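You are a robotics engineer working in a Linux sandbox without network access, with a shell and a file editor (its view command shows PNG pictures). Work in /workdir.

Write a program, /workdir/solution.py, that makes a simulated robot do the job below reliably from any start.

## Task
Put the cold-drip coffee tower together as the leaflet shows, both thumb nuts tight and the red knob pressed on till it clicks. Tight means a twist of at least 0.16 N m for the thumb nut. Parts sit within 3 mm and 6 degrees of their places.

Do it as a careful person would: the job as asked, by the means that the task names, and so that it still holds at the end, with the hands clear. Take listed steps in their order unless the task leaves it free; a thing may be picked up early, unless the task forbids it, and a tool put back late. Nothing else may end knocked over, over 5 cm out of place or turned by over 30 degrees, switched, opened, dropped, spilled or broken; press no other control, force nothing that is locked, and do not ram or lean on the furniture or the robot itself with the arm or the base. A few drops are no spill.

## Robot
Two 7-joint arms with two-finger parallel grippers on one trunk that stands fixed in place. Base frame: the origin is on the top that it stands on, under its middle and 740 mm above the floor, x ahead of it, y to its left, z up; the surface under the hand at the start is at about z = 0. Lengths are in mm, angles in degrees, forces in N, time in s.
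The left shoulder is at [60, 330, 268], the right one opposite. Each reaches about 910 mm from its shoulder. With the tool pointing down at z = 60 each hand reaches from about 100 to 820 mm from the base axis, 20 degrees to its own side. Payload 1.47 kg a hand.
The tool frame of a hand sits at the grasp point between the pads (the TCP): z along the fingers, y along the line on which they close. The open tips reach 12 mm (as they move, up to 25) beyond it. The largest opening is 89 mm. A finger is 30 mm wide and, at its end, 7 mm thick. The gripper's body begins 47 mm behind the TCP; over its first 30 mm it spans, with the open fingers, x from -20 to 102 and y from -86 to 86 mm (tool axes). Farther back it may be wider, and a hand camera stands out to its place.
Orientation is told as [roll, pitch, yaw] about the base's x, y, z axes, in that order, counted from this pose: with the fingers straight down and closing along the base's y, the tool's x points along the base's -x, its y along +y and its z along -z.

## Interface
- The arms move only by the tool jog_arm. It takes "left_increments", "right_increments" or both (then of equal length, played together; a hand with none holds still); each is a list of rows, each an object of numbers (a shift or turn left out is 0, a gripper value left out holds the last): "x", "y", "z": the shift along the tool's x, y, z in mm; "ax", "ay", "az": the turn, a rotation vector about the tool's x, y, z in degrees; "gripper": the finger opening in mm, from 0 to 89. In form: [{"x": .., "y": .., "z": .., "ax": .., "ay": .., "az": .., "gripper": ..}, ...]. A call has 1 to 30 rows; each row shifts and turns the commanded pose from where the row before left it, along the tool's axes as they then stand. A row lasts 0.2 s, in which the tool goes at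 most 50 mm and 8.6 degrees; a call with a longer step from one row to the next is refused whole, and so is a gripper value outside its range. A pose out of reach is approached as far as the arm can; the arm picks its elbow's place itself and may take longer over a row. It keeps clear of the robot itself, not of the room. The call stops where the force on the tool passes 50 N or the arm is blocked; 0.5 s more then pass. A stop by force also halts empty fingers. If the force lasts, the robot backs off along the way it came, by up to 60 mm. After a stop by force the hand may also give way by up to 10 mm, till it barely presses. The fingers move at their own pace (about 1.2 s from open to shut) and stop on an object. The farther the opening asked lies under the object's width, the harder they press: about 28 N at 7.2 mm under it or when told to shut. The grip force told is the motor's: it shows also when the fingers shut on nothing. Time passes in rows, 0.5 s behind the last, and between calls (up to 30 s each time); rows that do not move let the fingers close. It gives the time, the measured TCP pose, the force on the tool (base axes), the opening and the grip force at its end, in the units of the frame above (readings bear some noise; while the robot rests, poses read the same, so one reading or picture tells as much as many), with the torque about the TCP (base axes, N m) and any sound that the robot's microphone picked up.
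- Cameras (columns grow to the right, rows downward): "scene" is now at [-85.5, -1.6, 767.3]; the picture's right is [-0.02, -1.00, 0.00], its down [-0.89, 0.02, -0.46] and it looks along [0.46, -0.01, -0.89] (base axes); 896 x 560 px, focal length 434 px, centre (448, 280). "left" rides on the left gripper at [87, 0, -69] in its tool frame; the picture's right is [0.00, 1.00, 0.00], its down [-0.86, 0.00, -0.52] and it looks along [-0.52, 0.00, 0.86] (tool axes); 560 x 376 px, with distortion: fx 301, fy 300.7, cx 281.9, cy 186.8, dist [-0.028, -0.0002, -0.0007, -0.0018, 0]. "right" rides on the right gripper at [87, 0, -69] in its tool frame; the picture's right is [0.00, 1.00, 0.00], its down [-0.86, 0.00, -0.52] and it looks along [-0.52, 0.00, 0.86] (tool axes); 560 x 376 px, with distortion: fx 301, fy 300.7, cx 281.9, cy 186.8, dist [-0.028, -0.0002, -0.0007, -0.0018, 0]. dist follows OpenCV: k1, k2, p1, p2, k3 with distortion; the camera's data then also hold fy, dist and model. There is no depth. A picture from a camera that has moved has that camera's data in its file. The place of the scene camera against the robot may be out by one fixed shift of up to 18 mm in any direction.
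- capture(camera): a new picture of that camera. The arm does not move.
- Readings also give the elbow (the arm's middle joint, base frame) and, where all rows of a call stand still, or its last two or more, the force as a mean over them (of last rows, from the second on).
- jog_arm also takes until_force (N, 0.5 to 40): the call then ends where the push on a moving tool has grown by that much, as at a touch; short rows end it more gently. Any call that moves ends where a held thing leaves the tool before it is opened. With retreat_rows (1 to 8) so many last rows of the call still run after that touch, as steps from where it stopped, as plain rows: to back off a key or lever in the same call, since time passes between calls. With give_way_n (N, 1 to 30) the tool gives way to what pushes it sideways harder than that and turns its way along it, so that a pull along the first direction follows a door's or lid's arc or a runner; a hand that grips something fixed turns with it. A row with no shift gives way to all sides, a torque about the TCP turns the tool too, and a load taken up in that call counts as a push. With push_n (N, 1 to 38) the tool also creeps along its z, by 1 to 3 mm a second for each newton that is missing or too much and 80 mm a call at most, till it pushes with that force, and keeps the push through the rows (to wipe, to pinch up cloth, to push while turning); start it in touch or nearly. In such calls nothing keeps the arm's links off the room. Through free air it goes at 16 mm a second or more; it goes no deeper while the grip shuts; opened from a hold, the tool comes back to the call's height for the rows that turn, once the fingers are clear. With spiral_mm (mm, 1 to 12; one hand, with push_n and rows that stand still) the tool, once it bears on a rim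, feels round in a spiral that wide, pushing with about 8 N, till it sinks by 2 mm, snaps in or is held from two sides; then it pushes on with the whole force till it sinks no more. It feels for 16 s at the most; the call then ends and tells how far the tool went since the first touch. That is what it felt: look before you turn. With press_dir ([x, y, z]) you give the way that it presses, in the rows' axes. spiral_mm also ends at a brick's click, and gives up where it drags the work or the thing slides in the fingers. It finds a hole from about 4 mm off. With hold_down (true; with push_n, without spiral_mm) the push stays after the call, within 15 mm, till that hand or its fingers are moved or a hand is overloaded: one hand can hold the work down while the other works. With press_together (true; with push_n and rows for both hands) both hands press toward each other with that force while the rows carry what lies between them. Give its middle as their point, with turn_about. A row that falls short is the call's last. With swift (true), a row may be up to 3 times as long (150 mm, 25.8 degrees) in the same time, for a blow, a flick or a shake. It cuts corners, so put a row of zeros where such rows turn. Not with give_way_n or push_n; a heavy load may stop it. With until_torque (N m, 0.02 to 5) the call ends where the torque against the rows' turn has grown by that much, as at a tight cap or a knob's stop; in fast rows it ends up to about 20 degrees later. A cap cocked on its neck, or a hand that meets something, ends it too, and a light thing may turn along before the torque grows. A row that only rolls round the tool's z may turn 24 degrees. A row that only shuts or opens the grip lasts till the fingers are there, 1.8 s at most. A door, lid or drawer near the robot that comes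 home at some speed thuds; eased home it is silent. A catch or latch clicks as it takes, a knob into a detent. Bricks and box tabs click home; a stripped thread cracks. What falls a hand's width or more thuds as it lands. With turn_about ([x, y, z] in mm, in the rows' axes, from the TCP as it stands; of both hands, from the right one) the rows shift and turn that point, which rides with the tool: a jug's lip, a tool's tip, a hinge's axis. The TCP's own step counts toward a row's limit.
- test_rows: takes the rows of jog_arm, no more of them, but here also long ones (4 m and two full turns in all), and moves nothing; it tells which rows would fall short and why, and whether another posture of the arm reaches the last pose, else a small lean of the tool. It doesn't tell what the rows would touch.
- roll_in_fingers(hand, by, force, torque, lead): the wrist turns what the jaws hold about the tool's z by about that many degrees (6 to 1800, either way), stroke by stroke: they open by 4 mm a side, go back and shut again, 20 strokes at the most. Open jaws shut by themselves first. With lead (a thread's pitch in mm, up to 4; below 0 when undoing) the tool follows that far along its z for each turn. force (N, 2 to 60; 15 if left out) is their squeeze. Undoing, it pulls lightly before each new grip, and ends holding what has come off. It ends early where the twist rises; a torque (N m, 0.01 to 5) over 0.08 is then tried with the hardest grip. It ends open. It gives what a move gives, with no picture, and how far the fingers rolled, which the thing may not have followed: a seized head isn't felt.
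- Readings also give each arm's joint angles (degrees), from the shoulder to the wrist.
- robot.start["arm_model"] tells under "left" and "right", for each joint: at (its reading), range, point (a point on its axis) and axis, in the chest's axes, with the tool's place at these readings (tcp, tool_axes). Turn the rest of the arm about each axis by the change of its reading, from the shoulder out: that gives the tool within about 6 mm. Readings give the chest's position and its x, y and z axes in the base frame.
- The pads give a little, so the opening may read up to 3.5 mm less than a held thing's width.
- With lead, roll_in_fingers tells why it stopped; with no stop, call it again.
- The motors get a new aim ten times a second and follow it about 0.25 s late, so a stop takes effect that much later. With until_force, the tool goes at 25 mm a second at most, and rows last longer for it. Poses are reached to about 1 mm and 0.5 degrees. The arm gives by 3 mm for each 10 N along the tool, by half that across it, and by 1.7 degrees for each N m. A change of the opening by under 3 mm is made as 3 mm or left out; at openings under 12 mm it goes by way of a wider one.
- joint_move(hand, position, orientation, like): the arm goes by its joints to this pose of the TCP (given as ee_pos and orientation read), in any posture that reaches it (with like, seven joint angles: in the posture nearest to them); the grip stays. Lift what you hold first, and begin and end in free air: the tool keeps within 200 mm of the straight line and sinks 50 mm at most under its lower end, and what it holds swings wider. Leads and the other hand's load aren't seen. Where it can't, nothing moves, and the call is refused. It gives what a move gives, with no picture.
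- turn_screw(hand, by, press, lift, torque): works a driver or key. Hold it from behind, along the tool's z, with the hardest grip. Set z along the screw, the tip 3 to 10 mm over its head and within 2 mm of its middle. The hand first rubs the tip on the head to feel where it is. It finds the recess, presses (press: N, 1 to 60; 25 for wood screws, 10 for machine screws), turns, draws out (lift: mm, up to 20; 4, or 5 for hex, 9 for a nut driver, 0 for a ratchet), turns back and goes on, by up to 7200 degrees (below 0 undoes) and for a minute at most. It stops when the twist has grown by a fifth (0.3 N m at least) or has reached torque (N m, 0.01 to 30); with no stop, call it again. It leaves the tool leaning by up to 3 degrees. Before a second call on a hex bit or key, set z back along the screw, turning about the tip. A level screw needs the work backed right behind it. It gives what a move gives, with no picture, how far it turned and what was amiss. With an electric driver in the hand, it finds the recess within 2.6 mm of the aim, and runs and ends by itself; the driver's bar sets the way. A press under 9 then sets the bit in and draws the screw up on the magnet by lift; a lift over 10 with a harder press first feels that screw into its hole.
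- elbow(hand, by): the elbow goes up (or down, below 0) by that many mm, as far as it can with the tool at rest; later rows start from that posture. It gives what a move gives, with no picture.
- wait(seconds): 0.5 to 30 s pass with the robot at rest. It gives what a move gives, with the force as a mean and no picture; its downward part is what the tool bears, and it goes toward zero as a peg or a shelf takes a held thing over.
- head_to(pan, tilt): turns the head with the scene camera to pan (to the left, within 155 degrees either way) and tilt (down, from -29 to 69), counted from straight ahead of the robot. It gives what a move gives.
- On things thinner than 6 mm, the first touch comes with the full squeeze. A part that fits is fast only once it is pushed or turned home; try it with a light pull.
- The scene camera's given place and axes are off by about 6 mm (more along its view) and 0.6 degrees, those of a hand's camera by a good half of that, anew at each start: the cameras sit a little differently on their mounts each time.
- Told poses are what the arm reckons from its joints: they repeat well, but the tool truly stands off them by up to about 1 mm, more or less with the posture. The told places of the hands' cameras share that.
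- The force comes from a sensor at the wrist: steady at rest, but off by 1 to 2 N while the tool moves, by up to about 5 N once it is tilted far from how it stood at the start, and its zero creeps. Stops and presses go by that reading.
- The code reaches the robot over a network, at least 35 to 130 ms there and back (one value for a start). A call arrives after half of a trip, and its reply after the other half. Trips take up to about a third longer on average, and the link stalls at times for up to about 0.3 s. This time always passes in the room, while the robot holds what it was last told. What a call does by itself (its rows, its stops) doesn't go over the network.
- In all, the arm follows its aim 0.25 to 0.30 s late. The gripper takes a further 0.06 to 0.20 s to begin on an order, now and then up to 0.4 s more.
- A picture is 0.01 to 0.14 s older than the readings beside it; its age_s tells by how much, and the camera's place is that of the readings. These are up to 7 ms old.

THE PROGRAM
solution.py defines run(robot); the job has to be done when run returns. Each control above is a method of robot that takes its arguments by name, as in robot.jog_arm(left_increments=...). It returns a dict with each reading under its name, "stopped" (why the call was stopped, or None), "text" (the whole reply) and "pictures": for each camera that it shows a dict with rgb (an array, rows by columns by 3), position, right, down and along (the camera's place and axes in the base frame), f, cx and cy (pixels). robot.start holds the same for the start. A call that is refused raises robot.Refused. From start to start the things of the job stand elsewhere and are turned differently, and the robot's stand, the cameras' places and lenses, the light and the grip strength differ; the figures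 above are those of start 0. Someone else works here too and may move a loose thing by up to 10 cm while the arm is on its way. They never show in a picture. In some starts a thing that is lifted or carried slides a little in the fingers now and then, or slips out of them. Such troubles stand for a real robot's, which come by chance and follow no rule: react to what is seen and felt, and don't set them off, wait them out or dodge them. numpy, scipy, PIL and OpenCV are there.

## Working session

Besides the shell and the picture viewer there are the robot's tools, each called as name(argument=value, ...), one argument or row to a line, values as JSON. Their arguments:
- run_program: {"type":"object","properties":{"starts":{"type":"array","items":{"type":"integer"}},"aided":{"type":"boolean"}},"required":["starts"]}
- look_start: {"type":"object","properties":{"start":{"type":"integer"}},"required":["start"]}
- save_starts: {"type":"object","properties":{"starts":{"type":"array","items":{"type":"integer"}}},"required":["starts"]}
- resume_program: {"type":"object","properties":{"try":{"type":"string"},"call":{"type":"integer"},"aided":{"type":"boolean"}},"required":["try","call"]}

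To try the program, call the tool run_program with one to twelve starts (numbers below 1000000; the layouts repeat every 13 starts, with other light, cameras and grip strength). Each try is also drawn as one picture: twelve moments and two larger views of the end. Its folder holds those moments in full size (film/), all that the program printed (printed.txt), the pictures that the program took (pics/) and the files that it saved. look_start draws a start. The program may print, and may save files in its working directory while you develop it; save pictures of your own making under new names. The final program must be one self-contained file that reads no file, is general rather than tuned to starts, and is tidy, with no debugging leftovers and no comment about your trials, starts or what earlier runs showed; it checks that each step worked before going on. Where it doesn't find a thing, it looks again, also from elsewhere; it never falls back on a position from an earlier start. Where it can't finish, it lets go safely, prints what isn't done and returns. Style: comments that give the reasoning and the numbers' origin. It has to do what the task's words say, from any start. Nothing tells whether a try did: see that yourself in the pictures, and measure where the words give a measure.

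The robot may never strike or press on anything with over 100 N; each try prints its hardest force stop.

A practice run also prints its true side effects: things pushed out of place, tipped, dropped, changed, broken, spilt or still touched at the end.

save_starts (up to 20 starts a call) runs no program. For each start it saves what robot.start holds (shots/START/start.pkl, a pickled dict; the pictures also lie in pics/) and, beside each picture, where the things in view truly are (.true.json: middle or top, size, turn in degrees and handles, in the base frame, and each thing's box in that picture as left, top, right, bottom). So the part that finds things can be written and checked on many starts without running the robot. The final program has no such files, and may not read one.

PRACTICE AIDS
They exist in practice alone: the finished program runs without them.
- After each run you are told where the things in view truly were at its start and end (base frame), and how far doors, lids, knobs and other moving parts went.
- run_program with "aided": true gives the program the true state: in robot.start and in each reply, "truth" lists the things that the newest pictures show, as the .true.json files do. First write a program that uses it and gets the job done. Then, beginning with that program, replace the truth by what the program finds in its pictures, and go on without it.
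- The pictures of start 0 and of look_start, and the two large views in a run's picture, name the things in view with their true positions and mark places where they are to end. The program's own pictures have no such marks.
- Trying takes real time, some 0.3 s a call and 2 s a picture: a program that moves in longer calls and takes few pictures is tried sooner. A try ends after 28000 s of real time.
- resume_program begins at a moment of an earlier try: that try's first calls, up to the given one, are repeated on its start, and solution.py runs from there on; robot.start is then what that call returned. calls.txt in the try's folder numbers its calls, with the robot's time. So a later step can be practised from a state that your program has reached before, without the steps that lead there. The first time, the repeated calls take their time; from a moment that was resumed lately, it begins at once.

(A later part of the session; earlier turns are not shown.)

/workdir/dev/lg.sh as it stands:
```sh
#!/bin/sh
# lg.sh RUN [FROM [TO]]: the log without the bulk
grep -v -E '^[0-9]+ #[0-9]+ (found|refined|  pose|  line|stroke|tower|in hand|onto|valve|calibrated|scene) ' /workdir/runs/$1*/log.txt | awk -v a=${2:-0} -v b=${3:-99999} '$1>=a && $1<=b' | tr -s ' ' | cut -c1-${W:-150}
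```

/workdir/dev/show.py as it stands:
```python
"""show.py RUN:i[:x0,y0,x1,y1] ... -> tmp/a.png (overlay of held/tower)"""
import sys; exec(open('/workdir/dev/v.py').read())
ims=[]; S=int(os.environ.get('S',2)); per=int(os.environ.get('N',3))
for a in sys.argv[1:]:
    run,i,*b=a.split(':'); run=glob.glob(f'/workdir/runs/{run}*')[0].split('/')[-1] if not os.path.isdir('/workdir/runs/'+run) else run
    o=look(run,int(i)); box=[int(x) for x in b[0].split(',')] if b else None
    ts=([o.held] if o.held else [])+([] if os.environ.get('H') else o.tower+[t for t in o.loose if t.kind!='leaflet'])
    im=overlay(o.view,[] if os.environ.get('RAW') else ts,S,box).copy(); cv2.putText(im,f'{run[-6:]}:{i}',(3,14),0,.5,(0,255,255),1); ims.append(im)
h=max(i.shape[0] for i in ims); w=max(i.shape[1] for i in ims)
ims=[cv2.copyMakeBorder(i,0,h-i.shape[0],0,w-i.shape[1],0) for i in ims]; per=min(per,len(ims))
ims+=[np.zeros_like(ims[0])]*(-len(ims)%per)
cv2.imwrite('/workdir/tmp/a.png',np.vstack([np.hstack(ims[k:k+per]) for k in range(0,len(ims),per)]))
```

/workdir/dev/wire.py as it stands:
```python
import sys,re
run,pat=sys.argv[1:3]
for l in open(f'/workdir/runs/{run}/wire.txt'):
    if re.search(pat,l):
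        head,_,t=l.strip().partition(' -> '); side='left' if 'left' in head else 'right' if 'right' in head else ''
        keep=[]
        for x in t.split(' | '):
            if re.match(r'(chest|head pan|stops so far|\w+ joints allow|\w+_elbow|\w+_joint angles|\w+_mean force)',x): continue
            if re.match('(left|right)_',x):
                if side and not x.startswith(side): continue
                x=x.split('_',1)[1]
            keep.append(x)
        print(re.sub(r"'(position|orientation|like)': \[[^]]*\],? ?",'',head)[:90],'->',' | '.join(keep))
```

```bash
cd /workdir; sh dev/lg.sh 019_start178 | grep -v -E ' (hover|STEP|place) '
```

```text
129 #23 plan carafe right [ 0. 0. 45. 40. 65.] 9.35 True
173 #26 held 0.56 [-0.64 -0.08 76.39] 0.30 44.30
208 #28 down True 4.16 [289.7 -0.4 96.6] [-0.2 -1.2 -0.2]
214 #28 down True -0.24 [288.4 -1.4 92.2] [1.8 0.2 0.6]
222 #29 check 0.60 [-0.93 1.16 16.05] 0.36
222 #29 plan funnel left [ 0. 0. 48. 300. 68.] 9.24 True
250 #32 held 0.77 [-0.77 -0.15 31.38] -0.14 48.00
253 #32 TEST funnel 115 90 [460. 330. 0.]
262 #32 refused [ 2.6 8.9 -0.8 117.7 52.2 115.8 -84.5] [ -37.64 22.78 0. 117.8 77.47 132.69 -136.86]
269 #32 TROUBLE the left hand met something on its way []
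269 #32 rest [430. 60. 0.] [ -0.14 0. 48. 320. 68. ] 9.76 -0.14
286 #33 down True -0.58 [431.1 58.7 31. ] [-0.1 0.5 0.4]
288 #33 put down [430.2 59.62 -0.56] 0.18
360 #45 located funnel [430.18 59.61 20. ] 4 0.96042055 [431.59 58.65 8.38] 0.00
360 #45 EXAMINED funnel True [([431.0, 59.0, 9.0], 0, -172.0)]
360 #45 plan funnel left [ 0. 0. 48. 320. 68.] 9.76 True
391 #48 held 0.55 [-0.26 -0.13 30.03] -0.04 48.00
417 #50 down True -0.38 [290.3 -1.5 101. ] [0.1 0.8 0.3]
425 #51 check 0.81 [-0.42 0.52 70.43] 0.70
425 #51 plan walnut left [ 0. 0. 58. 76.64 78. ] 8.22 True
443 #54 held 0.87 [ 0.27 -0.01 22.77] 0.35 58.00
464 #56 down True 78.09 [290.5 -0.6 218.7] [-0.5 1.5 -0.1]
469 #57 down True 78.22 [290.5 -0.6 218.8] [-0.5 1.6 -0.1]
478 #57 down True 0.92 [290.2 0.2 141.5] [-0.3 1.4 0.8]
485 #58 check 0.85 [ 0.21 -0.33 118.95] 0.15
485 #58 plan cylinder left [ 0. 0. 42. 340. 62.] 9.88 True
501 #61 held 0.82 [-0.38 -0.02 67.49] -0.10 41.20
504 #61 TEST cylinder 70 40 [430. 60. 0.]
513 #61 TROUBLE released []
540 #65 located cylinder [430.24 60.12 20. ] 4 0.58713984 [426.28 77.53 25.26] 79.52
540 #65 EXAMINED cylinder True [([426.0, 78.0, 25.0], 80, -151.0)]
540 #65 plan cylinder right [-15. 0. 52. 123.49 72. ] 8.52 False
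589 #68 held 0.77 [-31.58 -0.06 27.36] 65.48 51.50
592 #68 rest [430. 60. 0.] [ 65.48 0. 52. 100. 72. ] 8.84 65.48
610 #69 down True -0.54 [432.6 49.1 39.6] [ 1.3 -2. 1.5]
612 #69 put down [430.35 60.67 -0.5 ] 0.28
646 #73 located cylinder [430.49 60.69 20. ] 4 0.81289023 [430.48 60.82 29.45] 0.02
646 #73 EXAMINED cylinder True [([431.0, 61.0, 29.0], 0, 163.0)]
646 #73 plan cylinder left [ 0. 0. 42. 320. 62.] 9.77 True
694 #76 held 0.84 [-0.6 0.05 67.16] -0.01 41.90
721 #78 down True 26.50 [290.6 -0.4 191.8] [-0.7 0.8 -0.7]
726 #78 down True -0.50 [289.9 0.7 164.8] [-0.3 1.1 0.3]
733 #79 check 0.66 [ 2.04 0.45 97.27] 0.41
733 #79 plan filter left [-15. 0. 6. 330. 26.] 8.83 False
756 #82 held 0.93 [14.36 0.2 80.6 ] -15.06 5.90
758 #82 rest [430. 60. 0.] [-15.06 0. 6. 320. 26. ] 9.73 -15.06
774 #83 down True -0.11 [436.5 55.1 81.5] [0. 0.6 0.4]
776 #83 put down [431.04 59.58 -0.12] 0.14
779 #83 plan filter left [ 0. 0. 6. 320. 26.] 9.76 True
792 #86 held 0.94 [-0.64 0.11 82.11] 0.16 5.90
820 #88 down True 0.00 [290.6 0. 184.1] [-0.1 0.8 0.3]
828 #89 check 0.92 [ 0.02 -0.61 101.6 ] 0.62
828 #89 plan dish right [ 0. 0. 46. 80. 66.] 9.90 True
855 #92 held 0.60 [-0.25 -0.06 30.56] -0.06 45.30
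858 #92 TEST dish 115 90 [400. 150. 0.]
863 #92 refused [ 78.6 -18.7 1.9 125.8 0.5 73. 0.3] [ 80.68 22.14 -0. 118.38 -113.13 103.47 139.83]
871 #92 TROUBLE the right hand met something on its way []
871 #92 rest [430. 60. 0.] [-0.06 0. 46. 50. 66. ] 9.37 -0.06
874 #92 refused [ 75.6 23.3 5.8 118.5 -114.2 106.1 140.8] [46.51 12.7 -0. 99.37 -0.01 68. -3.48]
892 #93 down True -0.25 [429.4 59.5 30.4] [-0.7 -0.5 0.5]
893 #93 put down [429.13 59.13 -0.25] 0.21
964 #105 located dish [429.12 59.15 20. ] 4 0.7283544 [430.78 60.11 7.58] 0.01
964 #105 EXAMINED dish True [([430.0, 60.0, 8.0], 0, -31.0)]
964 #105 plan dish left [ 0. 0. 46. 320. 66.] 9.76 True
1008 #108 held 0.69 [-0.61 0.03 30.27] -0.27 45.30
1032 #110 down True -0.25 [291.5 -1. 180.1] [0. 0.5 0.4]
1038 #111 check 0.81 [ -0.7 -1.15 149.84] 0.42
1038 #111 plan beech left [ 0. 0. 58. 254.88 78. ] 8.87 True
1055 #114 held 0.97 [ 0.2 -0.02 23.68] 0.18 58.00
1080 #116 down True 1.02 [290. 0.1 220.6] [-0.3 0.7 0.2]
1086 #117 check 0.94 [ -0.39 0.06 196.8 ] 0.12
1086 #117 plan nut right [ 0. 0. 24. 320. 44.] 8.46 True
1116 #120 held 0.91 [ 0.48 -0.05 29.41] -0.10 23.60
1136 #122 down True 0.45 [303.8 -57.2 241.4] [-0.8 -1. 0.1]
1141 #123 check 0.81 [-58.56 -0.49 211.24] 0.11
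1240 #124 pull -0.01 True 136.67 [-0.1 0.2 0. ] -0.10
1244 #124 pulled [-0.7 -0.3 -0.1] 0.25
1248 #125 nut 0.69 0.16 [-57.68 0.42 205.86]
1248 #125 plan nut right [ 0. 0. 24. 0. 44.] 9.34 True
1265 #128 held 0.66 [-2.62 -0.04 29.63] -0.11 23.60
1267 #128 TEST nut 80 40 [430. 60. 0.]
1275 #128 TROUBLE the right hand met something on its way []
1275 #128 rest [430. 60. 0.] [-0.11 0. 24. 50. 44. ] 9.36 -0.11
1292 #129 down True 0.07 [432.1 62.1 29.7] [-0.9 -1.1 0.5]
1293 #129 put down [430.16 59.86 0.07] 0.08
1380 #143 located nut [430.16 59.87 20. ] 5 1.0820117 [431.15 60.46 8.85] 0.00
1380 #143 EXAMINED nut True [([431.0, 61.0, 9.0], 0, -109.0), ([305.0, -56.0, 215.0], 0, 82.0)]
1380 #143 plan nut left [ 0. 0. 24. 320. 44.] 9.76 True
1413 #146 held 0.62 [-0.47 -0.05 30.46] -0.09 23.60
1433 #148 down True 4.13 [276.8 55. 246.1] [ 0.2 0.6 -0.6]
1439 #148 down False -2.77 [276. 55.2 239.2] [-0.6 2.2 16.5]
1446 #149 check 0.31 [ 56.91 -0.7 211.31] 0.40
1446 #149 TROUBLE the nut doesn't seem to sit right []
1480 #154 located nut [276.43 55.46 220.21] 4 1.0888628 [275.61 55.75 221.1 ] 0.03
1480 #154 EXAMINED nut True [([276.0, 56.0, 221.0], 0, -124.0), ([305.0, -56.0, 215.0], 0, 82.0)]
1630 #162 pull 0.02 True 120.46 [-0.3 0.7 -0.7] -0.18
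1634 #162 pulled [-0.8 0.1 -0.6] 0.17
1637 #163 nut 0.65 0.12 [ 58.66 0.12 205.84]
1637 #163 plan tank right [-30. 0. 56. 60. 76.] 8.62 True
1658 #166 held 0.70 [25.52 -0.22 66.19] -30.00 55.50
1661 #166 TEST tank 40 40 [430. 90. 0.]
1670 #166 TROUBLE released []
1713 #172 located tank [429.83 90.08 20. ] 5 0.8828004 [431.07 54.87 34.13] 53.02
1713 #172 EXAMINED tank True [([431.0, 56.0, 34.0], 53, 156.0)]
1713 #172 plan tank left [ 0. 0. 56. -89.82 76. ] 9.19 False
1761 #175 held 0.63 [-34.11 -0.19 38.51] 54.39 55.50
1764 #175 rest [430. 90. 0.] [ 54.39 0. 56. 310. 76. ] 9.76 54.39
1781 #176 down True 0.59 [423.4 98.3 50.8] [0.2 1.1 0.1]
1782 #176 put down [430.97 89.78 0.69] 0.64
1831 #182 located tank [430.66 89.46 20. ] 5 0.7204991 [430.9 89.71 39.22] 0.05
1831 #182 EXAMINED tank True [([431.0, 90.0, 39.0], 0, -177.0)]
1831 #182 plan tank left [ 0. 0. 56. 330. 76.] 9.86 True
1878 #185 held 0.58 [-0.15 -0. 73.17] -0.04 54.90
1906 #187 down True 0.33 [291.4 -0.5 259.5] [0.3 0.7 0. ]
1912 #188 check 0.67 [ -0.17 -0.02 185.88] 0.15
1912 #188 plan valve right [ 0. 0. 8. 10. 28.] 9.78 True
1927 #190 TROUBLE the valve doesn't show where it was expected []
1965 #198 plan valve right [ 0. 0. 8. 10. 28.] 9.78 True
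1974 #200 TROUBLE the valve doesn't show where it was expected []
2036 #212 located valve [ 436.17 -241.82 20. ] 4 0.80122817 [ 432.54 -239.08 59.59] 5.60
2036 #212 EXAMINED valve True [([433.0, -239.0, 60.0], 5, -81.0)]
2036 #212 plan valve right [-15. 0. 8. 10. 28.] 9.81 True
2073 #215 held 0.61 [ 21.41 0.39 110.12] -13.83 8.10
2100 #217 down True -0.36 [295.9 4.2 289.7] [-1.2 -0.3 -1.8]
2106 #218 check 0.63 [ 0.3 -2.73 177.67] 0.62
2106 #218 plan lid right [-15. 0. 56. 80. 76.] 8.83 True
2127 #221 held 0.70 [ 0.02 -0.12 29.91] -15.28 55.50
2129 #221 TEST lid 100 90 [430. 90. 0.]
2144 #221 TROUBLE released []
2191 #227 located lid [430.34 90.6 20. ] 5 0.84943235 [424.58 11.36 7.43] 176.67
2269 #233 located lid [424.58 11.36 7.43] 5 0.8454541 [424.55 11.93 6.84] 176.43
2269 #233 EXAMINED lid True [([425.0, 12.0, 8.0], 180, 106.0)]
2269 #233 plan lid left [-40. 0. 56. 300. 76.] 9.46 False
2316 #236 held 0.47 [ 7.93 0.12 13.45] 134.96 55.20
2319 #236 rest [430. 90. 0.] [ 62. 0. 56. 290. 76.] 9.55 134.96
2338 #237 down True -1.53 [422.4 112. 24.4] [0.8 1.3 0.6]
2340 #237 put down [427.5 97.35 25.39] 72.97
2384 #243 located lid [429.89 90.84 20. ] 5 0.7941712 [419.74 120.87 7.22] 0.04
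2384 #243 EXAMINED lid True [([419.0, 121.0, 8.0], 0, -65.0)]
2384 #243 plan lid left [ 0. 0. 56. 330. 76.] 9.98 True
2418 #246 held 0.47 [-0.65 -0.03 30.03] -0.24 55.20
2440 #248 down True 0.07 [292.5 0.5 287.8] [0.3 0.9 0.5]
2446 #249 check 0.94 [ 0.9 -1.65 257.34] 0.72
2446 #249 plan knob right [-15. 0. 20. 30. 40.] 9.77 True
2477 #252 held 0.72 [ 0.7 -0.11 31.92] -15.00 19.50
2479 #252 TEST knob 65 40 [430. 0. 0.]
2488 #252 TROUBLE released []
2534 #258 located knob [429.99 0.54 20. ] 5 1.1785045 [ 478.98 -113.53 8.35] 7.98
2589 #262 located knob [ 478.98 -113.53 8.35] 4 1.2945406 [ 479.11 -113.35 8.1 ] 0.00
2589 #262 EXAMINED knob True [([479.0, -113.0, 8.0], 0, 38.0)]
2589 #262 plan knob right [ 0. 0. 20. 40. 40.] 9.60 True
2617 #265 held 0.42 [-0.29 -0.02 28.9 ] 0.01 20.10
2637 #267 down True 8.69 [292.2 1.9 315.1] [-1. 0. -0.5]
2645 #267 down False -6.41 [293.2 3.5 300. ] [1.7 4. 9.2]
2651 #268 check 0.00 [ 2.9 -4.27 277.51] 0.86
2651 #268 TROUBLE the knob doesn't seem to sit right ['thud']
2682 #273 located knob [293.3 2.8 285.5] 4 0.89303327 [396.44 21.28 7.98] 0.00
2729 #277 located knob [396.44 21.28 7.98] 4 1.2962072 [395.39 22.53 10.2 ] 89.56
2729 #277 EXAMINED knob True [([395.0, 23.0, 10.0], 85, 47.0)]
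2774 #284 plan knob right [ 15. 0. 20. 141.34 40. ] 8.60 False
2793 #287 held 0.80 [-6.24 -0.14 20.33] 103.05 20.10
2796 #287 rest [430. 0. 0.] [ 15. 0. 20. 100. 40.] 8.98 103.05
2811 #288 down True -0.14 [431.3 -6.8 30.7] [-0.4 -0.5 -0.7]
2812 #288 put down [431.22 -7.55 9.27] 87.86
2859 #294 located knob [429.82 0.32 20. ] 5 1.3518766 [430.19 0.5 9.88] 83.41
2859 #294 EXAMINED knob True [([430.0, 1.0, 10.0], 85, 5.0)]
2859 #294 plan knob left [-30. 0. 20. 96.24 40. ] 8.14 False
2891 #297 held 0.90 [-5.46 -0. 31.05] 47.98 20.10
2893 #297 rest [430. 0. 0.] [ 47.98 0. 20. 290. 40. ] 9.38 47.98
2898 #297 refused [ 27. -7.2 3.4 139.8 43.2 36.5 93.5] [ 30.3 -13.81 0. 153.12 89.64 28.33 -118.67]
2914 #298 down True -1.79 [423.1 18.2 28.6] [0.3 1.4 0.2]
2915 #298 put down [429.83 0.02 3.76] 0.12
2960 #304 located knob [429.81 0.02 20. ] 5 1.3010197 [430.21 -1.23 8.32] 2.32
2960 #304 EXAMINED knob True [([430.0, -1.0, 8.0], 0, 178.0)]
2960 #304 plan knob right [ 0. 0. 20. 40. 40.] 6.94 True
2992 #307 held 0.50 [-0.49 -0.05 29.49] -0.10 20.10
3010 #309 down True 8.21 [291.8 1.2 315.2] [-0.8 -0.6 -0.3]
3017 #309 down True -0.49 [292.2 1.5 306.5] [-0.5 0.2 -0.5]
3022 #310 check 0.07 [ 0.43 -0.63 278.23] 0.00
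3022 #310 TROUBLE the knob doesn't seem to sit right ['thud']
3053 #315 located knob [290.22 0.03 286.18] 4 0.24313028 [262.88 22.23 170.23] 89.38
3053 #315 EXAMINED knob False [([435.0, 242.0, 8.0], 180, 109.0)]
3118 #326 located knob [289.78 -0.53 285.22] 4 0.2836645 [271.96 -10.49 145.93] 8.75
3118 #326 EXAMINED knob False [([435.0, 242.0, 8.0], 180, 109.0)]
3249 #345 located knob [435.36 241.2 8.67] 4 1.3425268 [435.11 241.72 7.97] 180.00
3249 #345 EXAMINED knob True [([435.0, 242.0, 8.0], 180, 109.0)]
3249 #345 plan knob left [-40. 0. 20. 300. 40.] 9.33 False
3288 #348 held 0.68 [ 4.68 -0.02 15.7 ] 140.31 19.50
3291 #348 rest [430. 0. 0.] [ 62. 0. 20. 290. 40.] 9.40 140.31
3310 #349 down True -1.92 [422.1 22.4 25.6] [0.2 1.4 0.7]
3311 #349 put down [427.62 7.26 22.25] 78.32
3359 #355 located knob [430.27 -0.11 20. ] 5 1.143118 [429.55 -3.1 10.09] 80.37
3359 #355 EXAMINED knob True [([430.0, -3.0, 10.0], 85, -82.0)]
3359 #355 plan knob left [ 15. 0. 20. -172.55 40. ] 8.13 False
3392 #358 held 0.82 [-7.6 0.06 21.04] 98.71 20.10
3395 #358 rest [430. 0. 0.] [ 15. 0. 20. 270. 40.] 9.10 98.71
3411 #359 down True -1.66 [430.5 5.9 29.9] [0. 0.7 0.3]
3412 #359 put down [430.47 7.79 7.5 ] 83.52
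3454 #365 located knob [430.45 -0.16 20. ] 5 1.3161526 [430.27 -0.94 9.75] 87.72
3454 #365 EXAMINED knob True [([430.0, -1.0, 10.0], 85, 0.0)]
3454 #365 plan knob right [52. 0. 20. 93.62 40. ] 9.08 False
3487 #368 held 0.46 [-0.3 0.27 34.55] -40.32 20.10
3489 #368 rest [430. 0. 0.] [-40.32 0. 20. 300. 40. ] 8.54 -40.32
3508 #369 down True -2.34 [441.6 -19.5 28.9] [ 1. -1.5 -0.5]
3510 #369 put down [429.92 0.22 2.92] 0.19
3553 #375 located knob [429.94 0.2 20. ] 5 1.2354233 [430.55 0.3 8.07] 0.00
3553 #375 EXAMINED knob True [([431.0, 1.0, 8.0], 0, -174.0)]
3553 #375 plan knob left [ 0. 0. 20. 320. 40.] 6.04 True
3585 #378 held 0.58 [-1.01 0.01 29.11] 0.21 20.10
3605 #381 down True -0.19 [291.6 -0.7 306.5] [0.2 0.7 0.1]
3610 #382 check 0.87 [ 0.48 -1.07 277.82] 0.00
3620 #382 press 18 [ 0.86 -1.07 -0.33] [-0.8 3.1 18.5] []
3626 #382 press 28 [ 0.26 -0.47 -1.33] [-0.6 3. 27.5] ['snap']
3632 #382 END cpu 891.90
```

```bash
cd /workdir; sh dev/lg.sh 019_start171 | grep -v -E ' (hover|STEP|place) '; echo; sh dev/lg.sh 019_start174 650| grep -v -E ' (hover|STEP|place) '
```

```text
127 #23 plan carafe right [ 0. 0. 45. 50. 65.] 9.33 True
167 #26 held 0.56 [-1.7 0.04 76.39] 0.45 44.30
199 #28 TEST drop carafe [4. 3. 5.]
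204 #28 TROUBLE released []
234 #32 located carafe [290.15 -49.99 62. ] 4 0.6877324 [290.28 -49.89 48.52] 0.35
234 #32 EXAMINED carafe True [([290.0, -50.0, 47.0], 0, 60.0)]
234 #32 plan funnel left [ 0. 0. 48. 340. 68.] 9.35 True
281 #35 held 0.65 [-0.35 0.02 31.26] -0.21 47.70
304 #37 TEST drop funnel [ 5. -4. 5.]
309 #37 TROUBLE released []
337 #41 located funnel [289.9 -49.67 79.45] 4 1.0060205 [292.57 -53.33 85.37] 19.38
337 #41 EXAMINED funnel True [([293.0, -53.0, 85.0], 17, 159.0)]
337 #41 plan funnel right [15. 0. 48. 90. 68.] 6.26 False
384 #44 held 0.70 [-0.46 -0.1 30.57] 13.93 48.00
387 #44 rest [400. 120. 0.] [ 13.93 0. 48. 100. 68. ] 8.77 13.93
402 #45 down True -0.91 [401.8 113.7 30.3] [-0.6 -0.4 -0.4]
403 #45 put down [400.55 119.94 -0.88] 0.10
406 #45 plan funnel left [ 0. 0. 48. 330. 68.] 9.88 True
431 #48 held 0.75 [-0.71 -0.02 30.77] -0.11 48.00
460 #50 down True -0.58 [288.8 -51.7 101.4] [0.7 0.3 1. ]
468 #51 check 0.94 [-0.46 1.1 70.1 ] 0.49
468 #51 plan walnut left [ 0. 0. 58. 320.53 78. ] 9.46 True
486 #54 held 0.80 [-0.09 0.1 23.95] -0.03 58.00
505 #56 TEST drop walnut [0. 3. 5.]
509 #56 TROUBLE released []
536 #60 located walnut [289.87 -50.98 87.1 ] 4 1.0752845 [289.77 -50.49 123.11] 0.04
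536 #60 EXAMINED walnut True [([291.0, -50.0, 123.0], 0, 102.0)]
536 #60 plan cylinder left [-15. 0. 42. 300. 62.] 8.89 True
568 #63 held 0.76 [ 9.73 0.11 66.5 ] -15.00 41.50
592 #65 TEST drop cylinder [-4. 4. 5.]
597 #65 TROUBLE released []
622 #69 located cylinder [289.69 -50.36 127.76] 4 0.7542362 [298.36 -55.81 147.17] 33.76
622 #69 EXAMINED cylinder True [([299.0, -55.0, 147.0], 34, 19.0)]
622 #69 plan cylinder right [ 0. 0. 42. 50. 62.] 9.71 False
667 #72 held 0.85 [-0.69 -0.38 67.57] 0.22 41.50
671 #72 rest [400. 120. 0.] [ 0.22 0. 42. 50. 62. ] 9.25 0.22
684 #73 down True -0.50 [400.9 120.7 67.2] [-0.9 -0.4 -0.5]
685 #73 put down [400.37 120.5 -0.36] 0.31
688 #73 plan cylinder left [ 0. 0. 42. 330. 62.] 9.88 True
711 #76 held 0.85 [-0.5 -0.01 66.44] -0.06 41.90
734 #78 down True 26.79 [289.4 -50.5 191.4] [0.7 0.1 0. ]
740 #78 down True -0.71 [288.3 -48. 163.9] [ 2.1 -0.5 0.4]
747 #79 check 0.72 [ 2.21 0.97 97.05] 0.14
747 #79 plan filter right [ 0. 0. 6. 70. 26.] 9.50 True
772 #82 held 0.89 [-0.44 0.25 82.65] -0.24 5.90
789 #84 TEST drop filter [4. 4. 5.]
793 #84 TROUBLE released []
815 #88 located filter [290.17 -49.66 155.07] 4 0.6391725 [290.69 -48.01 138.43] 0.69
815 #88 EXAMINED filter True [([291.0, -48.0, 138.0], 0, -177.0)]
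815 #88 plan dish right [ 0. 0. 46. 70. 66.] 8.95 True
846 #91 held 0.73 [ 0.13 0.05 29.99] -0.10 45.90
864 #93 TEST drop dish [-4. -4. 5.]
867 #93 TROUBLE released []
888 #97 located dish [289.35 -49.74 174.41] 4 0.9600562 [281.52 -54.07 171.23] 49.49
888 #97 EXAMINED dish True [([282.0, -54.0, 171.0], 50, 56.0)]
888 #97 plan dish left [ 15. 0. 46. -147.23 56. ] 2.90 False
927 #100 held 0.85 [-7.7 0.12 19.34] 65.49 45.60
930 #100 rest [400. 120. 0.] [ 65.49 0. 46. 280. 66. ] 9.30 65.49
944 #101 down True -2.32 [398. 133.2 23.6] [0.2 0.5 0.8]
946 #101 put down [400.27 119.83 8.64] 0.13
972 #105 located dish [400.25 119.82 20. ] 4 0.94156283 [399.71 118.62 7.45] 0.00
972 #105 EXAMINED dish True [([400.0, 119.0, 8.0], 0, 112.0)]
972 #105 plan dish left [ 0. 0. 46. 330. 66.] 9.88 True
1001 #108 held 0.67 [ 0.36 0.11 30.02] -0.20 45.60
1006 #108 TROUBLE the dish slipped out of the fingers []
1030 #112 located dish [399.25 119.14 20. ] 4 0.946255 [414.47 143.7 7.49] 0.00
1030 #112 EXAMINED dish True [([415.0, 145.0, 8.0], 0, 114.0)]
1030 #112 plan dish left [ 0. 0. 46. 330. 66.] 9.88 True
1059 #115 held 0.66 [-0.9 0.2 30.69] 0.11 45.30
1082 #117 down True -0.09 [291.3 -49.3 180.7] [ 0.6 -0.1 1.4]
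1089 #118 check 0.84 [ 1.02 -1.2 149.76] 0.54
1089 #118 plan tank left [ 15. 0. 56. 270. 76.] 9.01 False
1108 #121 held 0.65 [-13.85 0.08 72.07] 14.93 55.50
1111 #121 rest [400. 120. 0.] [ 14.93 0. 56. 330. 76. ] 9.85 14.93
1128 #122 down True 0.22 [396.8 121.9 74.6] [ 0.8 -0.1 1.1]
1129 #122 put down [400.2 120.27 0.25] 0.36
1132 #122 plan beech left [ 0. 20. 58. 258.6 78. ] 8.59 True
1151 #125 held 0.90 [-20.18 0.08 23.95] -0.02 58.00
1167 #127 TEST drop beech [3. 2. 5.]
1170 #127 TROUBLE released []
1193 #131 located beech [289.72 -50.09 174.42] 4 1.0209601 [291.79 -49.47 217.89] 18.07
1193 #131 EXAMINED beech True [([293.0, -49.0, 218.0], 18, -76.0)]
1193 #131 plan beech left [ 0. 0. 58. 283.48 78. ] 9.66 True
1218 #134 held 0.93 [-0.6 0.01 25.23] 1.08 58.30
1241 #136 down True 0.74 [290.1 -49.9 222. ] [0.6 0.5 1.3]
1247 #137 check 0.94 [ -0.07 -0.01 196.56] 0.05
1247 #137 END cpu 419.85

682 #80 located nut [339.03 188.3 206. ] 5 0.47333506 [435.33 57.09 160.97] 90.15
716 #84 located nut [435.33 57.09 160.97] 4 1.0026844 [440.51 29.29 11.48] 90.43
716 #84 EXAMINED nut True [([440.0, 30.0, 12.0], 90, -113.0), ([147.0, 233.0, 9.0], 0, -125.0)]
716 #84 plan nut left [ 0. 0. 24. 175.76 44. ] 1.35 False
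752 #87 held 0.49 [-10.01 0.34 15.6 ] 89.99 24.90
754 #87 rest [250. 0. 0.] [ 0. 0. 24. 300. 44.] 9.81 89.99
769 #88 down True 0.58 [250.8 -1.1 27.7] [ 0.5 -0.1 0.5]
770 #88 put down [245.55 7.41 12.23] 89.89
819 #94 located nut [249.98 -0.31 20. ] 5 1.2305428 [247.72 -0.65 12.4 ] 91.71
819 #94 EXAMINED nut True [([248.0, -1.0, 12.0], 90, 12.0), ([147.0, 233.0, 9.0], 0, -125.0)]
819 #94 plan nut left [-30. 0. 24. -79.31 44. ] 9.66 False
852 #96 TROUBLE the fingers didn't close on the nut []
936 #110 located nut [247.72 -0.65 20. ] 5 1.3931749 [198.51 -69.55 12.08] 90.43
993 #115 located nut [198.51 -69.55 12.08] 5 1.1356542 [198.69 -69.51 12.01] 91.17
993 #115 EXAMINED nut True [([199.0, -70.0, 12.0], 90, 5.0), ([147.0, 233.0, 9.0], 0, -125.0)]
993 #115 plan nut left [-30. 0. 24. 310. 44.] 8.60 True
1024 #118 held 0.67 [ 4.34 -0.07 33.99] -30.09 23.10
1043 #120 down True 4.36 [351.6 123.6 247.5] [ 0.2 0.5 -0.3]
1049 #120 down True -0.92 [351.5 123.6 242.1] [ 1. 0. -1.3]
1054 #121 check 0.77 [-56.71 1.39 211.64] 0.49
1158 #122 pull 0.00 True 135.42 [0.5 0.2 0. ] -0.06
1161 #122 pulled [ 0.4 0.8 -0.2] 0.27
1165 #123 nut 0.20 0.13 [-57.44 -0.77 205.79]
1165 #123 TROUBLE the nut isn't down on the shelf []
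1192 #128 located nut [342.22 131.07 214.69] 4 1.0157452 [341.24 130.78 215.24] 0.14
1192 #128 EXAMINED nut True [([199.0, -70.0, 12.0], 90, 5.0), ([341.0, 131.0, 215.0], 0, -125.0)]
1256 #136 pull -0.03 True 132.85 [ 0.4 -0.4 -0.4] 0.01
1259 #136 pulled [0.6 0.4 0. ] 0.29
1263 #137 nut 0.29 0.17 [-57.8 -0.42 205.91]
1263 #137 plan nut left [-30. 0. 24. -83.85 44. ] 1.76 False
1280 #140 held 0.76 [-8.47 0.01 26.37] 60.28 23.50
1283 #140 rest [250. -30. 0.] [ 60.28 0. 24. 310. 44. ] 9.70 60.28
1300 #141 down True -2.32 [237.5 -15.5 25.6] [0.4 0.7 0.7]
1301 #141 put down [249.59 -29.8 5.14] 0.20
1344 #146 located nut [249.6 -29.83 20. ] 5 1.1232635 [249.53 -31.3 8.6 ] 5.19
1344 #146 EXAMINED nut True [([249.0, -31.0, 9.0], 0, 110.0), ([341.0, 131.0, 215.0], 0, -127.0)]
1344 #146 plan nut left [ 0. 0. 24. 300. 44.] 9.92 True
1373 #149 held 0.55 [-0.23 0.03 29.38] -0.09 23.50
1394 #151 down True 4.10 [338.6 246. 245.1] [ 0.6 0.4 -0.9]
1400 #151 down True -1.79 [338.3 246.5 239.2] [ 4.4 -0.1 -2.5]
1406 #152 check 0.61 [ 58.19 0.86 211.81] 0.26
1509 #153 pull 0.02 True 137.41 [ 1.5 0.8 -0.1] -0.09
1512 #153 pulled [-3.4 0.7 -0.4] 0.24
1516 #154 nut 0.71 0.30 [ 58.57 0.5 205.94]
1516 #154 plan tank left [ 0. 0. 56. 10. 76.] 9.39 True
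1534 #157 held 0.59 [-0.97 0.02 72.74] 0.19 55.20
1552 #159 TEST drop tank [ 3. -3. 5.]
1555 #159 TROUBLE released []
1575 #163 located tank [339.43 188.42 223.74] 4 0.7394938 [327.8 197.63 235.92] 27.28
1575 #163 EXAMINED tank True [([328.0, 198.0, 236.0], 27, -159.0)]
1575 #163 plan tank left [ 0. 0. 56. 340. 76.] 9.27 True
1612 #166 held 0.55 [-0.32 -0.49 73.91] -0.21 55.20
1634 #168 down True 0.47 [340.6 189. 260.5] [0.4 0.6 0.2]
1640 #169 check 0.55 [ 0.23 0.11 185.86] 0.32
1640 #169 plan valve right [ 0. 0. 8. 40. 28.] 9.85 True
1662 #172 held 0.62 [ -0.14 -0.08 112.51] -0.09 7.90
1681 #174 TEST drop valve [4. 4. 5.]
1684 #174 TROUBLE released []
1726 #180 located valve [339.74 188.72 263.85] 5 0.55875725 [339.59 189.49 229.77] 0.72
1726 #180 EXAMINED valve True [([340.0, 190.0, 232.0], 0, -76.0)]
1726 #180 plan lid left [ 0. 0. 56. 280. 76.] 9.90 True
1762 #183 held 0.68 [-1.81 -0.07 29.68] -0.03 55.20
1778 #185 TEST drop lid [-4. 3. 5.]
1781 #185 TROUBLE released []
1800 #189 located lid [339.48 188.18 283.49] 4 0.6507592 [339.25 188.55 266.58] 2.97
1800 #189 EXAMINED lid True [([339.0, 190.0, 265.0], 0, 30.0)]
1800 #189 plan knob left [-15. 0. 20. 290. 40.] 8.71 True
1836 #192 held 0.62 [ 1.34 0. 31.14] -15.21 19.60
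1852 #194 TEST drop knob [1. 1. 0.]
1855 #194 TROUBLE released ['thud']
1874 #198 located knob [339.61 188.23 283.33] 4 0.3047946 [323.1 188.73 141.2 ] 90.50
1918 #202 located knob [323.1 188.73 141.2 ] 4 0.4405547 [324.01 195.65 141.45] 90.37
1918 #202 EXAMINED knob False []
2062 #220 located knob [536.73 248.31 9.58] 4 1.0623791 [540.06 250.17 8.31] 180.00
2062 #220 EXAMINED knob True []
2062 #220 TROUBLE no hand can get at the knob []
2157 #232 located knob [540.06 250.17 20. ] 4 1.130579 [539.85 250.15 8.39] 91.88
2157 #232 EXAMINED knob True []
2157 #232 TROUBLE no hand can get at the knob []
2236 #244 located knob [539.85 250.15 20. ] 4 1.0849425 [539.98 250.11 8.24] 180.00
2236 #244 EXAMINED knob True []
2236 #244 TROUBLE no hand can get at the knob []
2334 #256 located knob [539.98 250.11 20. ] 4 1.1877984 [540.23 250.31 8.63] 93.66
2334 #256 EXAMINED knob True []
2334 #256 TROUBLE no hand can get at the knob []
2386 #265 refused [ -6.2 -4.6 2.2 137.3 20.2 42.3 102. ] [-50.01 -30.38 -0. 90.12 0.01 120.26 -0.01]
2419 #268 located knob [540.23 250.31 20. ] 4 1.1199218 [539.94 249.95 8.19] 180.00
2419 #268 EXAMINED knob True []
2419 #268 TROUBLE no hand can get at the knob []
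2419 #268 END cpu 702.16
```

```bash
cd /workdir; awk '($1>=2085 && $1<=2106) || ($1>=2430 && $1<=2446)|| ($1>=2617 && $1<=2651) || ($1>=2992 && $1<=3022) || ($1>=3585 && $1<=3610)' runs/019_start178/log.txt | tr -s ' ' | cut -c1-140; S=5 N=3 python3 dev/show.py 019_start178:267:200,160,360,320 019_start178:309:200,160,360,320 019_start178:381:200,160,360,320
```

```text
2091 #217 in hand [0.8 0.65 0.58 0.63] [-0.12 -0.07 0. ] [-0.02 -0.01 -0. ]
2091 #217 tower 0.80 [289.61 -0.75 -0. ] 104.07
2091 #217 onto 0.67 [ 1.14 -0.46 -0.03]
2094 #217 line 0 [ 0.01 -0.36 0.66] 0.00
2100 #217 down True -0.36 [295.9 4.2 289.7] [-1.2 -0.3 -1.8]
2106 #218 tower 0.78 [290.29 -0.98 -0. ] 104.14
2106 #218 check 0.63 [ 0.3 -2.73 177.67] 0.62
2106 #218 STEP 11 0
2106 #218 plan lid right [-15. 0. 56. 80. 76.] 8.83 True
2432 #248 in hand [0.9 0.77 0.12 0.73] [ 0.05 0. -0.08] [-0.01 0.08 0. ]
2432 #248 tower 0.57 [290.66 -0.2 0. ] 104.34
2432 #248 onto 0.68 [-1.29 -0.51 0.02]
2434 #248 line 0 [ 0.26 -0.17 0.43] 0.00
2440 #248 down True 0.07 [292.5 0.5 287.8] [0.3 0.9 0.5]
2446 #249 tower 0.50 [290.61 0.01 0. ] 104.40
2446 #249 check 0.94 [ 0.9 -1.65 257.34] 0.72
2446 #249 STEP 12 0
2446 #249 plan knob right [-15. 0. 20. 30. 40.] 9.77 True
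2617 #265 held 0.42 [-0.29 -0.02 28.9 ] 0.01 20.10
2620 #265 place [ 0. 0. 20. 60. 32.] 7.87
2625 #266 in hand [1.04 0.91 0.15 0.87] [-0.01 -0.04 0.01] [-0. -0. 0.]
2625 #266 tower 0.71 [290.11 -0.3 0.01] 104.30
2630 #267 in hand [0.96 0.83 0.15 0.8 ] [ 0. -0.01 -0.01] [-0. 0. -0.]
2630 #267 tower 0.73 [289.85 -0.21 0.01] 104.24
2630 #267 onto 0.32 [-0.2 -0.22 0.01]
2635 #267 line 2 [-0.09 -0.3 -0.19] 0.00
2637 #267 down True 8.69 [292.2 1.9 315.1] [-1. 0. -0.5]
2645 #267 down False -6.41 [293.2 3.5 300. ] [1.7 4. 9.2]
2651 #268 tower 0.77 [289.98 -0.99 -0.01] 104.65
2651 #268 check 0.00 [ 2.9 -4.27 277.51] 0.86
2651 #268 TROUBLE the knob doesn't seem to sit right ['thud']
2651 #268 STEP 12 2
2992 #307 held 0.50 [-0.49 -0.05 29.49] -0.10 20.10
2995 #307 place [ 0. 0. 20. 60. 32.] 7.86
3001 #308 in hand [1. 0.85 0.13 0.84] [-0.04 -0.01 0.01] [-0. -0. -0.]
3001 #308 tower 0.73 [289.73 -0.81 0.01] 104.48
3005 #309 in hand [0.97 0.85 0.09 0.81] [-0.01 -0. -0.01] [-0. 0. -0.]
3005 #309 tower 0.75 [290.16 -1.35 -0.01] 104.84
3005 #309 onto 0.38 [-0.32 0.41 -0.01]
3008 #309 line 0 [ 0.03 -0.06 0.29] 0.00
3010 #309 down True 8.21 [291.8 1.2 315.2] [-0.8 -0.6 -0.3]
3017 #309 down True -0.49 [292.2 1.5 306.5] [-0.5 0.2 -0.5]
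3022 #310 tower 0.52 [289.78 -0.53 0. ] 104.79
3022 #310 check 0.07 [ 0.43 -0.63 278.23] 0.00
3022 #310 TROUBLE the knob doesn't seem to sit right ['thud']
3022 #310 STEP 12 3
3585 #378 held 0.58 [-1.01 0.01 29.11] 0.21 20.10
3588 #378 place [ 0. 0. 20. 310. 32.] 7.85
3594 #379 in hand [1.08 0.95 0.11 0.92] [ 0.11 -0. -0.05] [ 0. -0. 0.]
3594 #379 tower 0.44 [290.16 -0.53 0.01] 104.88
3598 #380 in hand [1.08 0.95 0.04 0.9 ] [ 0.04 0.02 -0.03] [ 0. -0. 0.]
3598 #380 tower 0.27 [290.38 -0.71 0. ] 104.95
3598 #381 onto 0.54 [-0.68 -0.04 0.01]
3601 #381 line 0 [ 0.11 0.25 -0.31] 0.00
3605 #381 down True -0.19 [291.6 -0.7 306.5] [0.2 0.7 0.1]
3610 #382 tower 0.31 [290.24 -1.32 0. ] 104.91
3610 #382 check 0.87 [ 0.48 -1.07 277.82] 0.00
```

View /workdir/tmp/a.png

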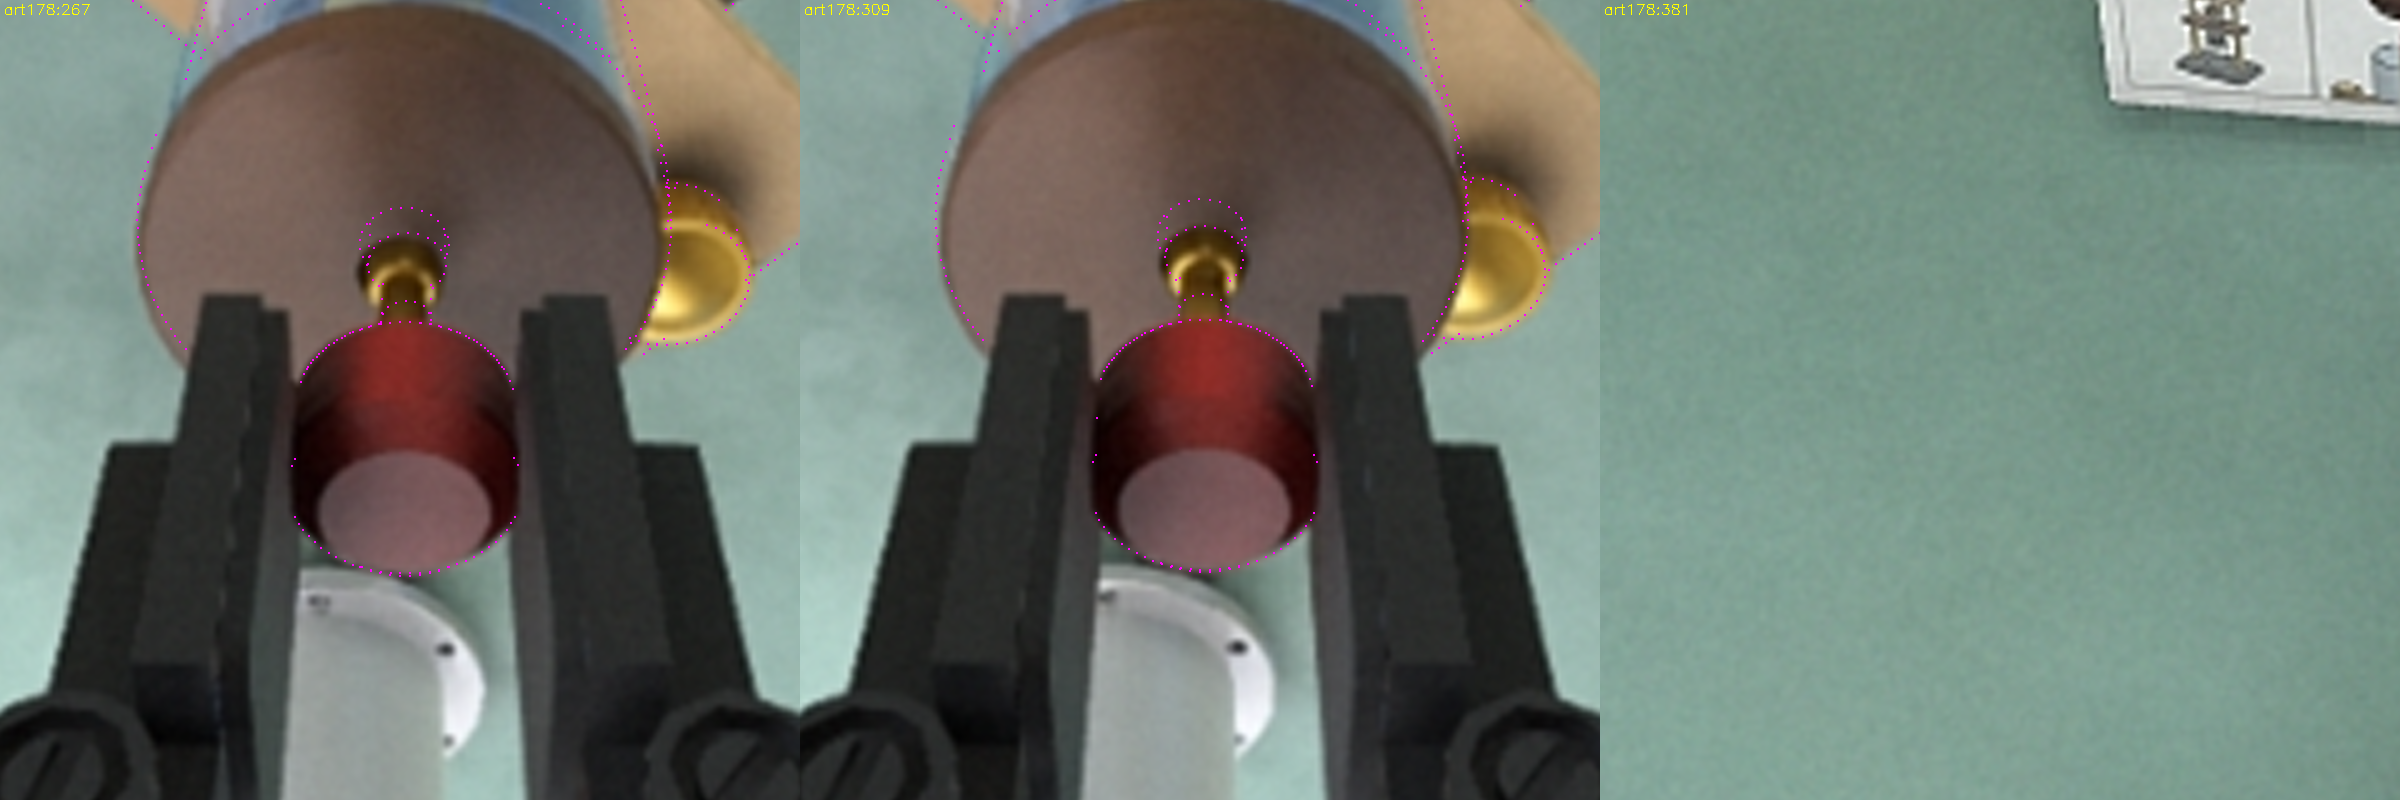

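```bash
cd /workdir; awk '$1>=621' runs/019_start169/log.txt | grep -E 'pose' | sort -k4 -n -r | head -4 | tr -s ' '; python3 dev/wire.py 019_start169 't: 8[0-3][0-9]\.' | cut -c1-170 | tail -14; S=1 N=3 RAW=1 python3 dev/show.py 019_start169:65 019_start169:66 019_start169:67 019_start169:68 019_start169:69 019_start169:87
```

```text
664 #69 pose 0.30 -0.40189314 [469.98 258.01 113.92] 82.04
664 #69 pose 0.30 -0.19967274 [470.7 258.67 115.14] 80.04
664 #69 pose 0.29 0.023750324 [472.27 259.17 117.65] 80.33
664 #69 pose 0.26 -0.039045032 [467.9 256.85 117.64] 80.25
jog_arm {'right_increments': 1} -> t: 811.9 | ee_pos: [207.5, -505.7, 539.6] | orientation: [-0.2, 0.0, 130.0] | force: [-0.3, 0.2, 0.3] | wrist_torque: [-0.03, -0.02, 0.
joint_move {'hand': 'right', } -> t: 814.0 | ee_pos: [279.0, -338.0, 470.3] | orientation: [-0.5, -3.6, 173.9] | force: [-0.3, 0.2, 0.4] | wrist_torque: [-0.02, -0.02, 0.
joint_move {'hand': 'right', } -> t: 815.9 | ee_pos: [199.9, -185.7, 391.4] | orientation: [-0.9, -7.6, -142.7] | force: [-0.2, -0.2, 0.3] | wrist_torque: [0.01, 0.0, 0.0
joint_move {'hand': 'right', } -> t: 817.7 | ee_pos: [46.5, -155.5, 306.2] | orientation: [-0.7, -11.3, -99.1] | force: [-0.2, 0.0, 0.5] | wrist_torque: [0.0, -0.02, 0.01
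joint_move {'hand': 'right', } -> t: 819.5 | ee_pos: [-52.6, -246.6, 215.7] | orientation: [0.1, -15.2, -56.1] | force: [-0.5, 0.2, 0.6] | wrist_torque: [-0.03, -0.04, 0.
jog_arm {'right_increments': 3} -> t: 820.7 | ee_pos: [-52.8, -246.1, 166.2] | orientation: [0.0, -15.1, -56.2] | force: [-0.5, 0.1, 0.6] | wrist_torque: [0.0, -0.05, 0.0
wait {'seconds': 0.5} -> t: 821.9 | ee_pos: [207.7, 506.1, 540.1] | orientation: [0.2, -0.1, -130.1] | force: [0.2, -0.2, -0.1] | wrist_torque: [0.04, 0.04, -0.03] | grip
joint_move {'hand': 'right', } -> t: 824.2 | ee_pos: [55.7, -189.4, 166.1] | orientation: [-0.1, -15.0, -101.2] | force: [0.1, 0.0, 0.4] | wrist_torque: [0.0, 0.02, 0.02]
joint_move {'hand': 'right', } -> t: 826.1 | ee_pos: [166.6, -239.6, 166.1] | orientation: [0.0, -14.7, -146.5] | force: [-0.3, 0.1, 0.2] | wrist_torque: [-0.03, -0.01, 0
joint_move {'hand': 'right', } -> t: 827.9 | ee_pos: [196.7, -357.1, 165.8] | orientation: [-0.1, -14.4, 168.8] | force: [-0.2, 0.0, 0.1] | wrist_torque: [-0.01, 0.0, -0.
joint_move {'hand': 'right', } -> t: 829.7 | ee_pos: [123.4, -453.6, 165.6] | orientation: [0.2, -14.7, 123.9] | force: [-0.2, -0.2, 0.2] | wrist_torque: [0.0, 0.0, -0.02
joint_move {'hand': 'right', } -> t: 831.5 | ee_pos: [2.4, -456.7, 165.6] | orientation: [-0.1, -14.8, 78.9] | force: [-0.4, -0.1, 0.1] | wrist_torque: [0.0, -0.05, -0.02
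joint_move {'hand': 'right', } -> t: 833.3 | ee_pos: [-76.5, -363.8, 165.1] | orientation: [-0.1, -15.0, 33.7] | force: [-0.4, 0.0, 0.4] | wrist_torque: [0.0, -0.04, -0.0
wait {'seconds': 0.5} -> t: 834.5 | ee_pos: [207.7, 506.1, 540.0] | orientation: [0.2, -0.1, -130.1] | force: [0.1, -0.3, 0.0] | wrist_torque: [0.06, 0.03, -0.04] | grip_
```

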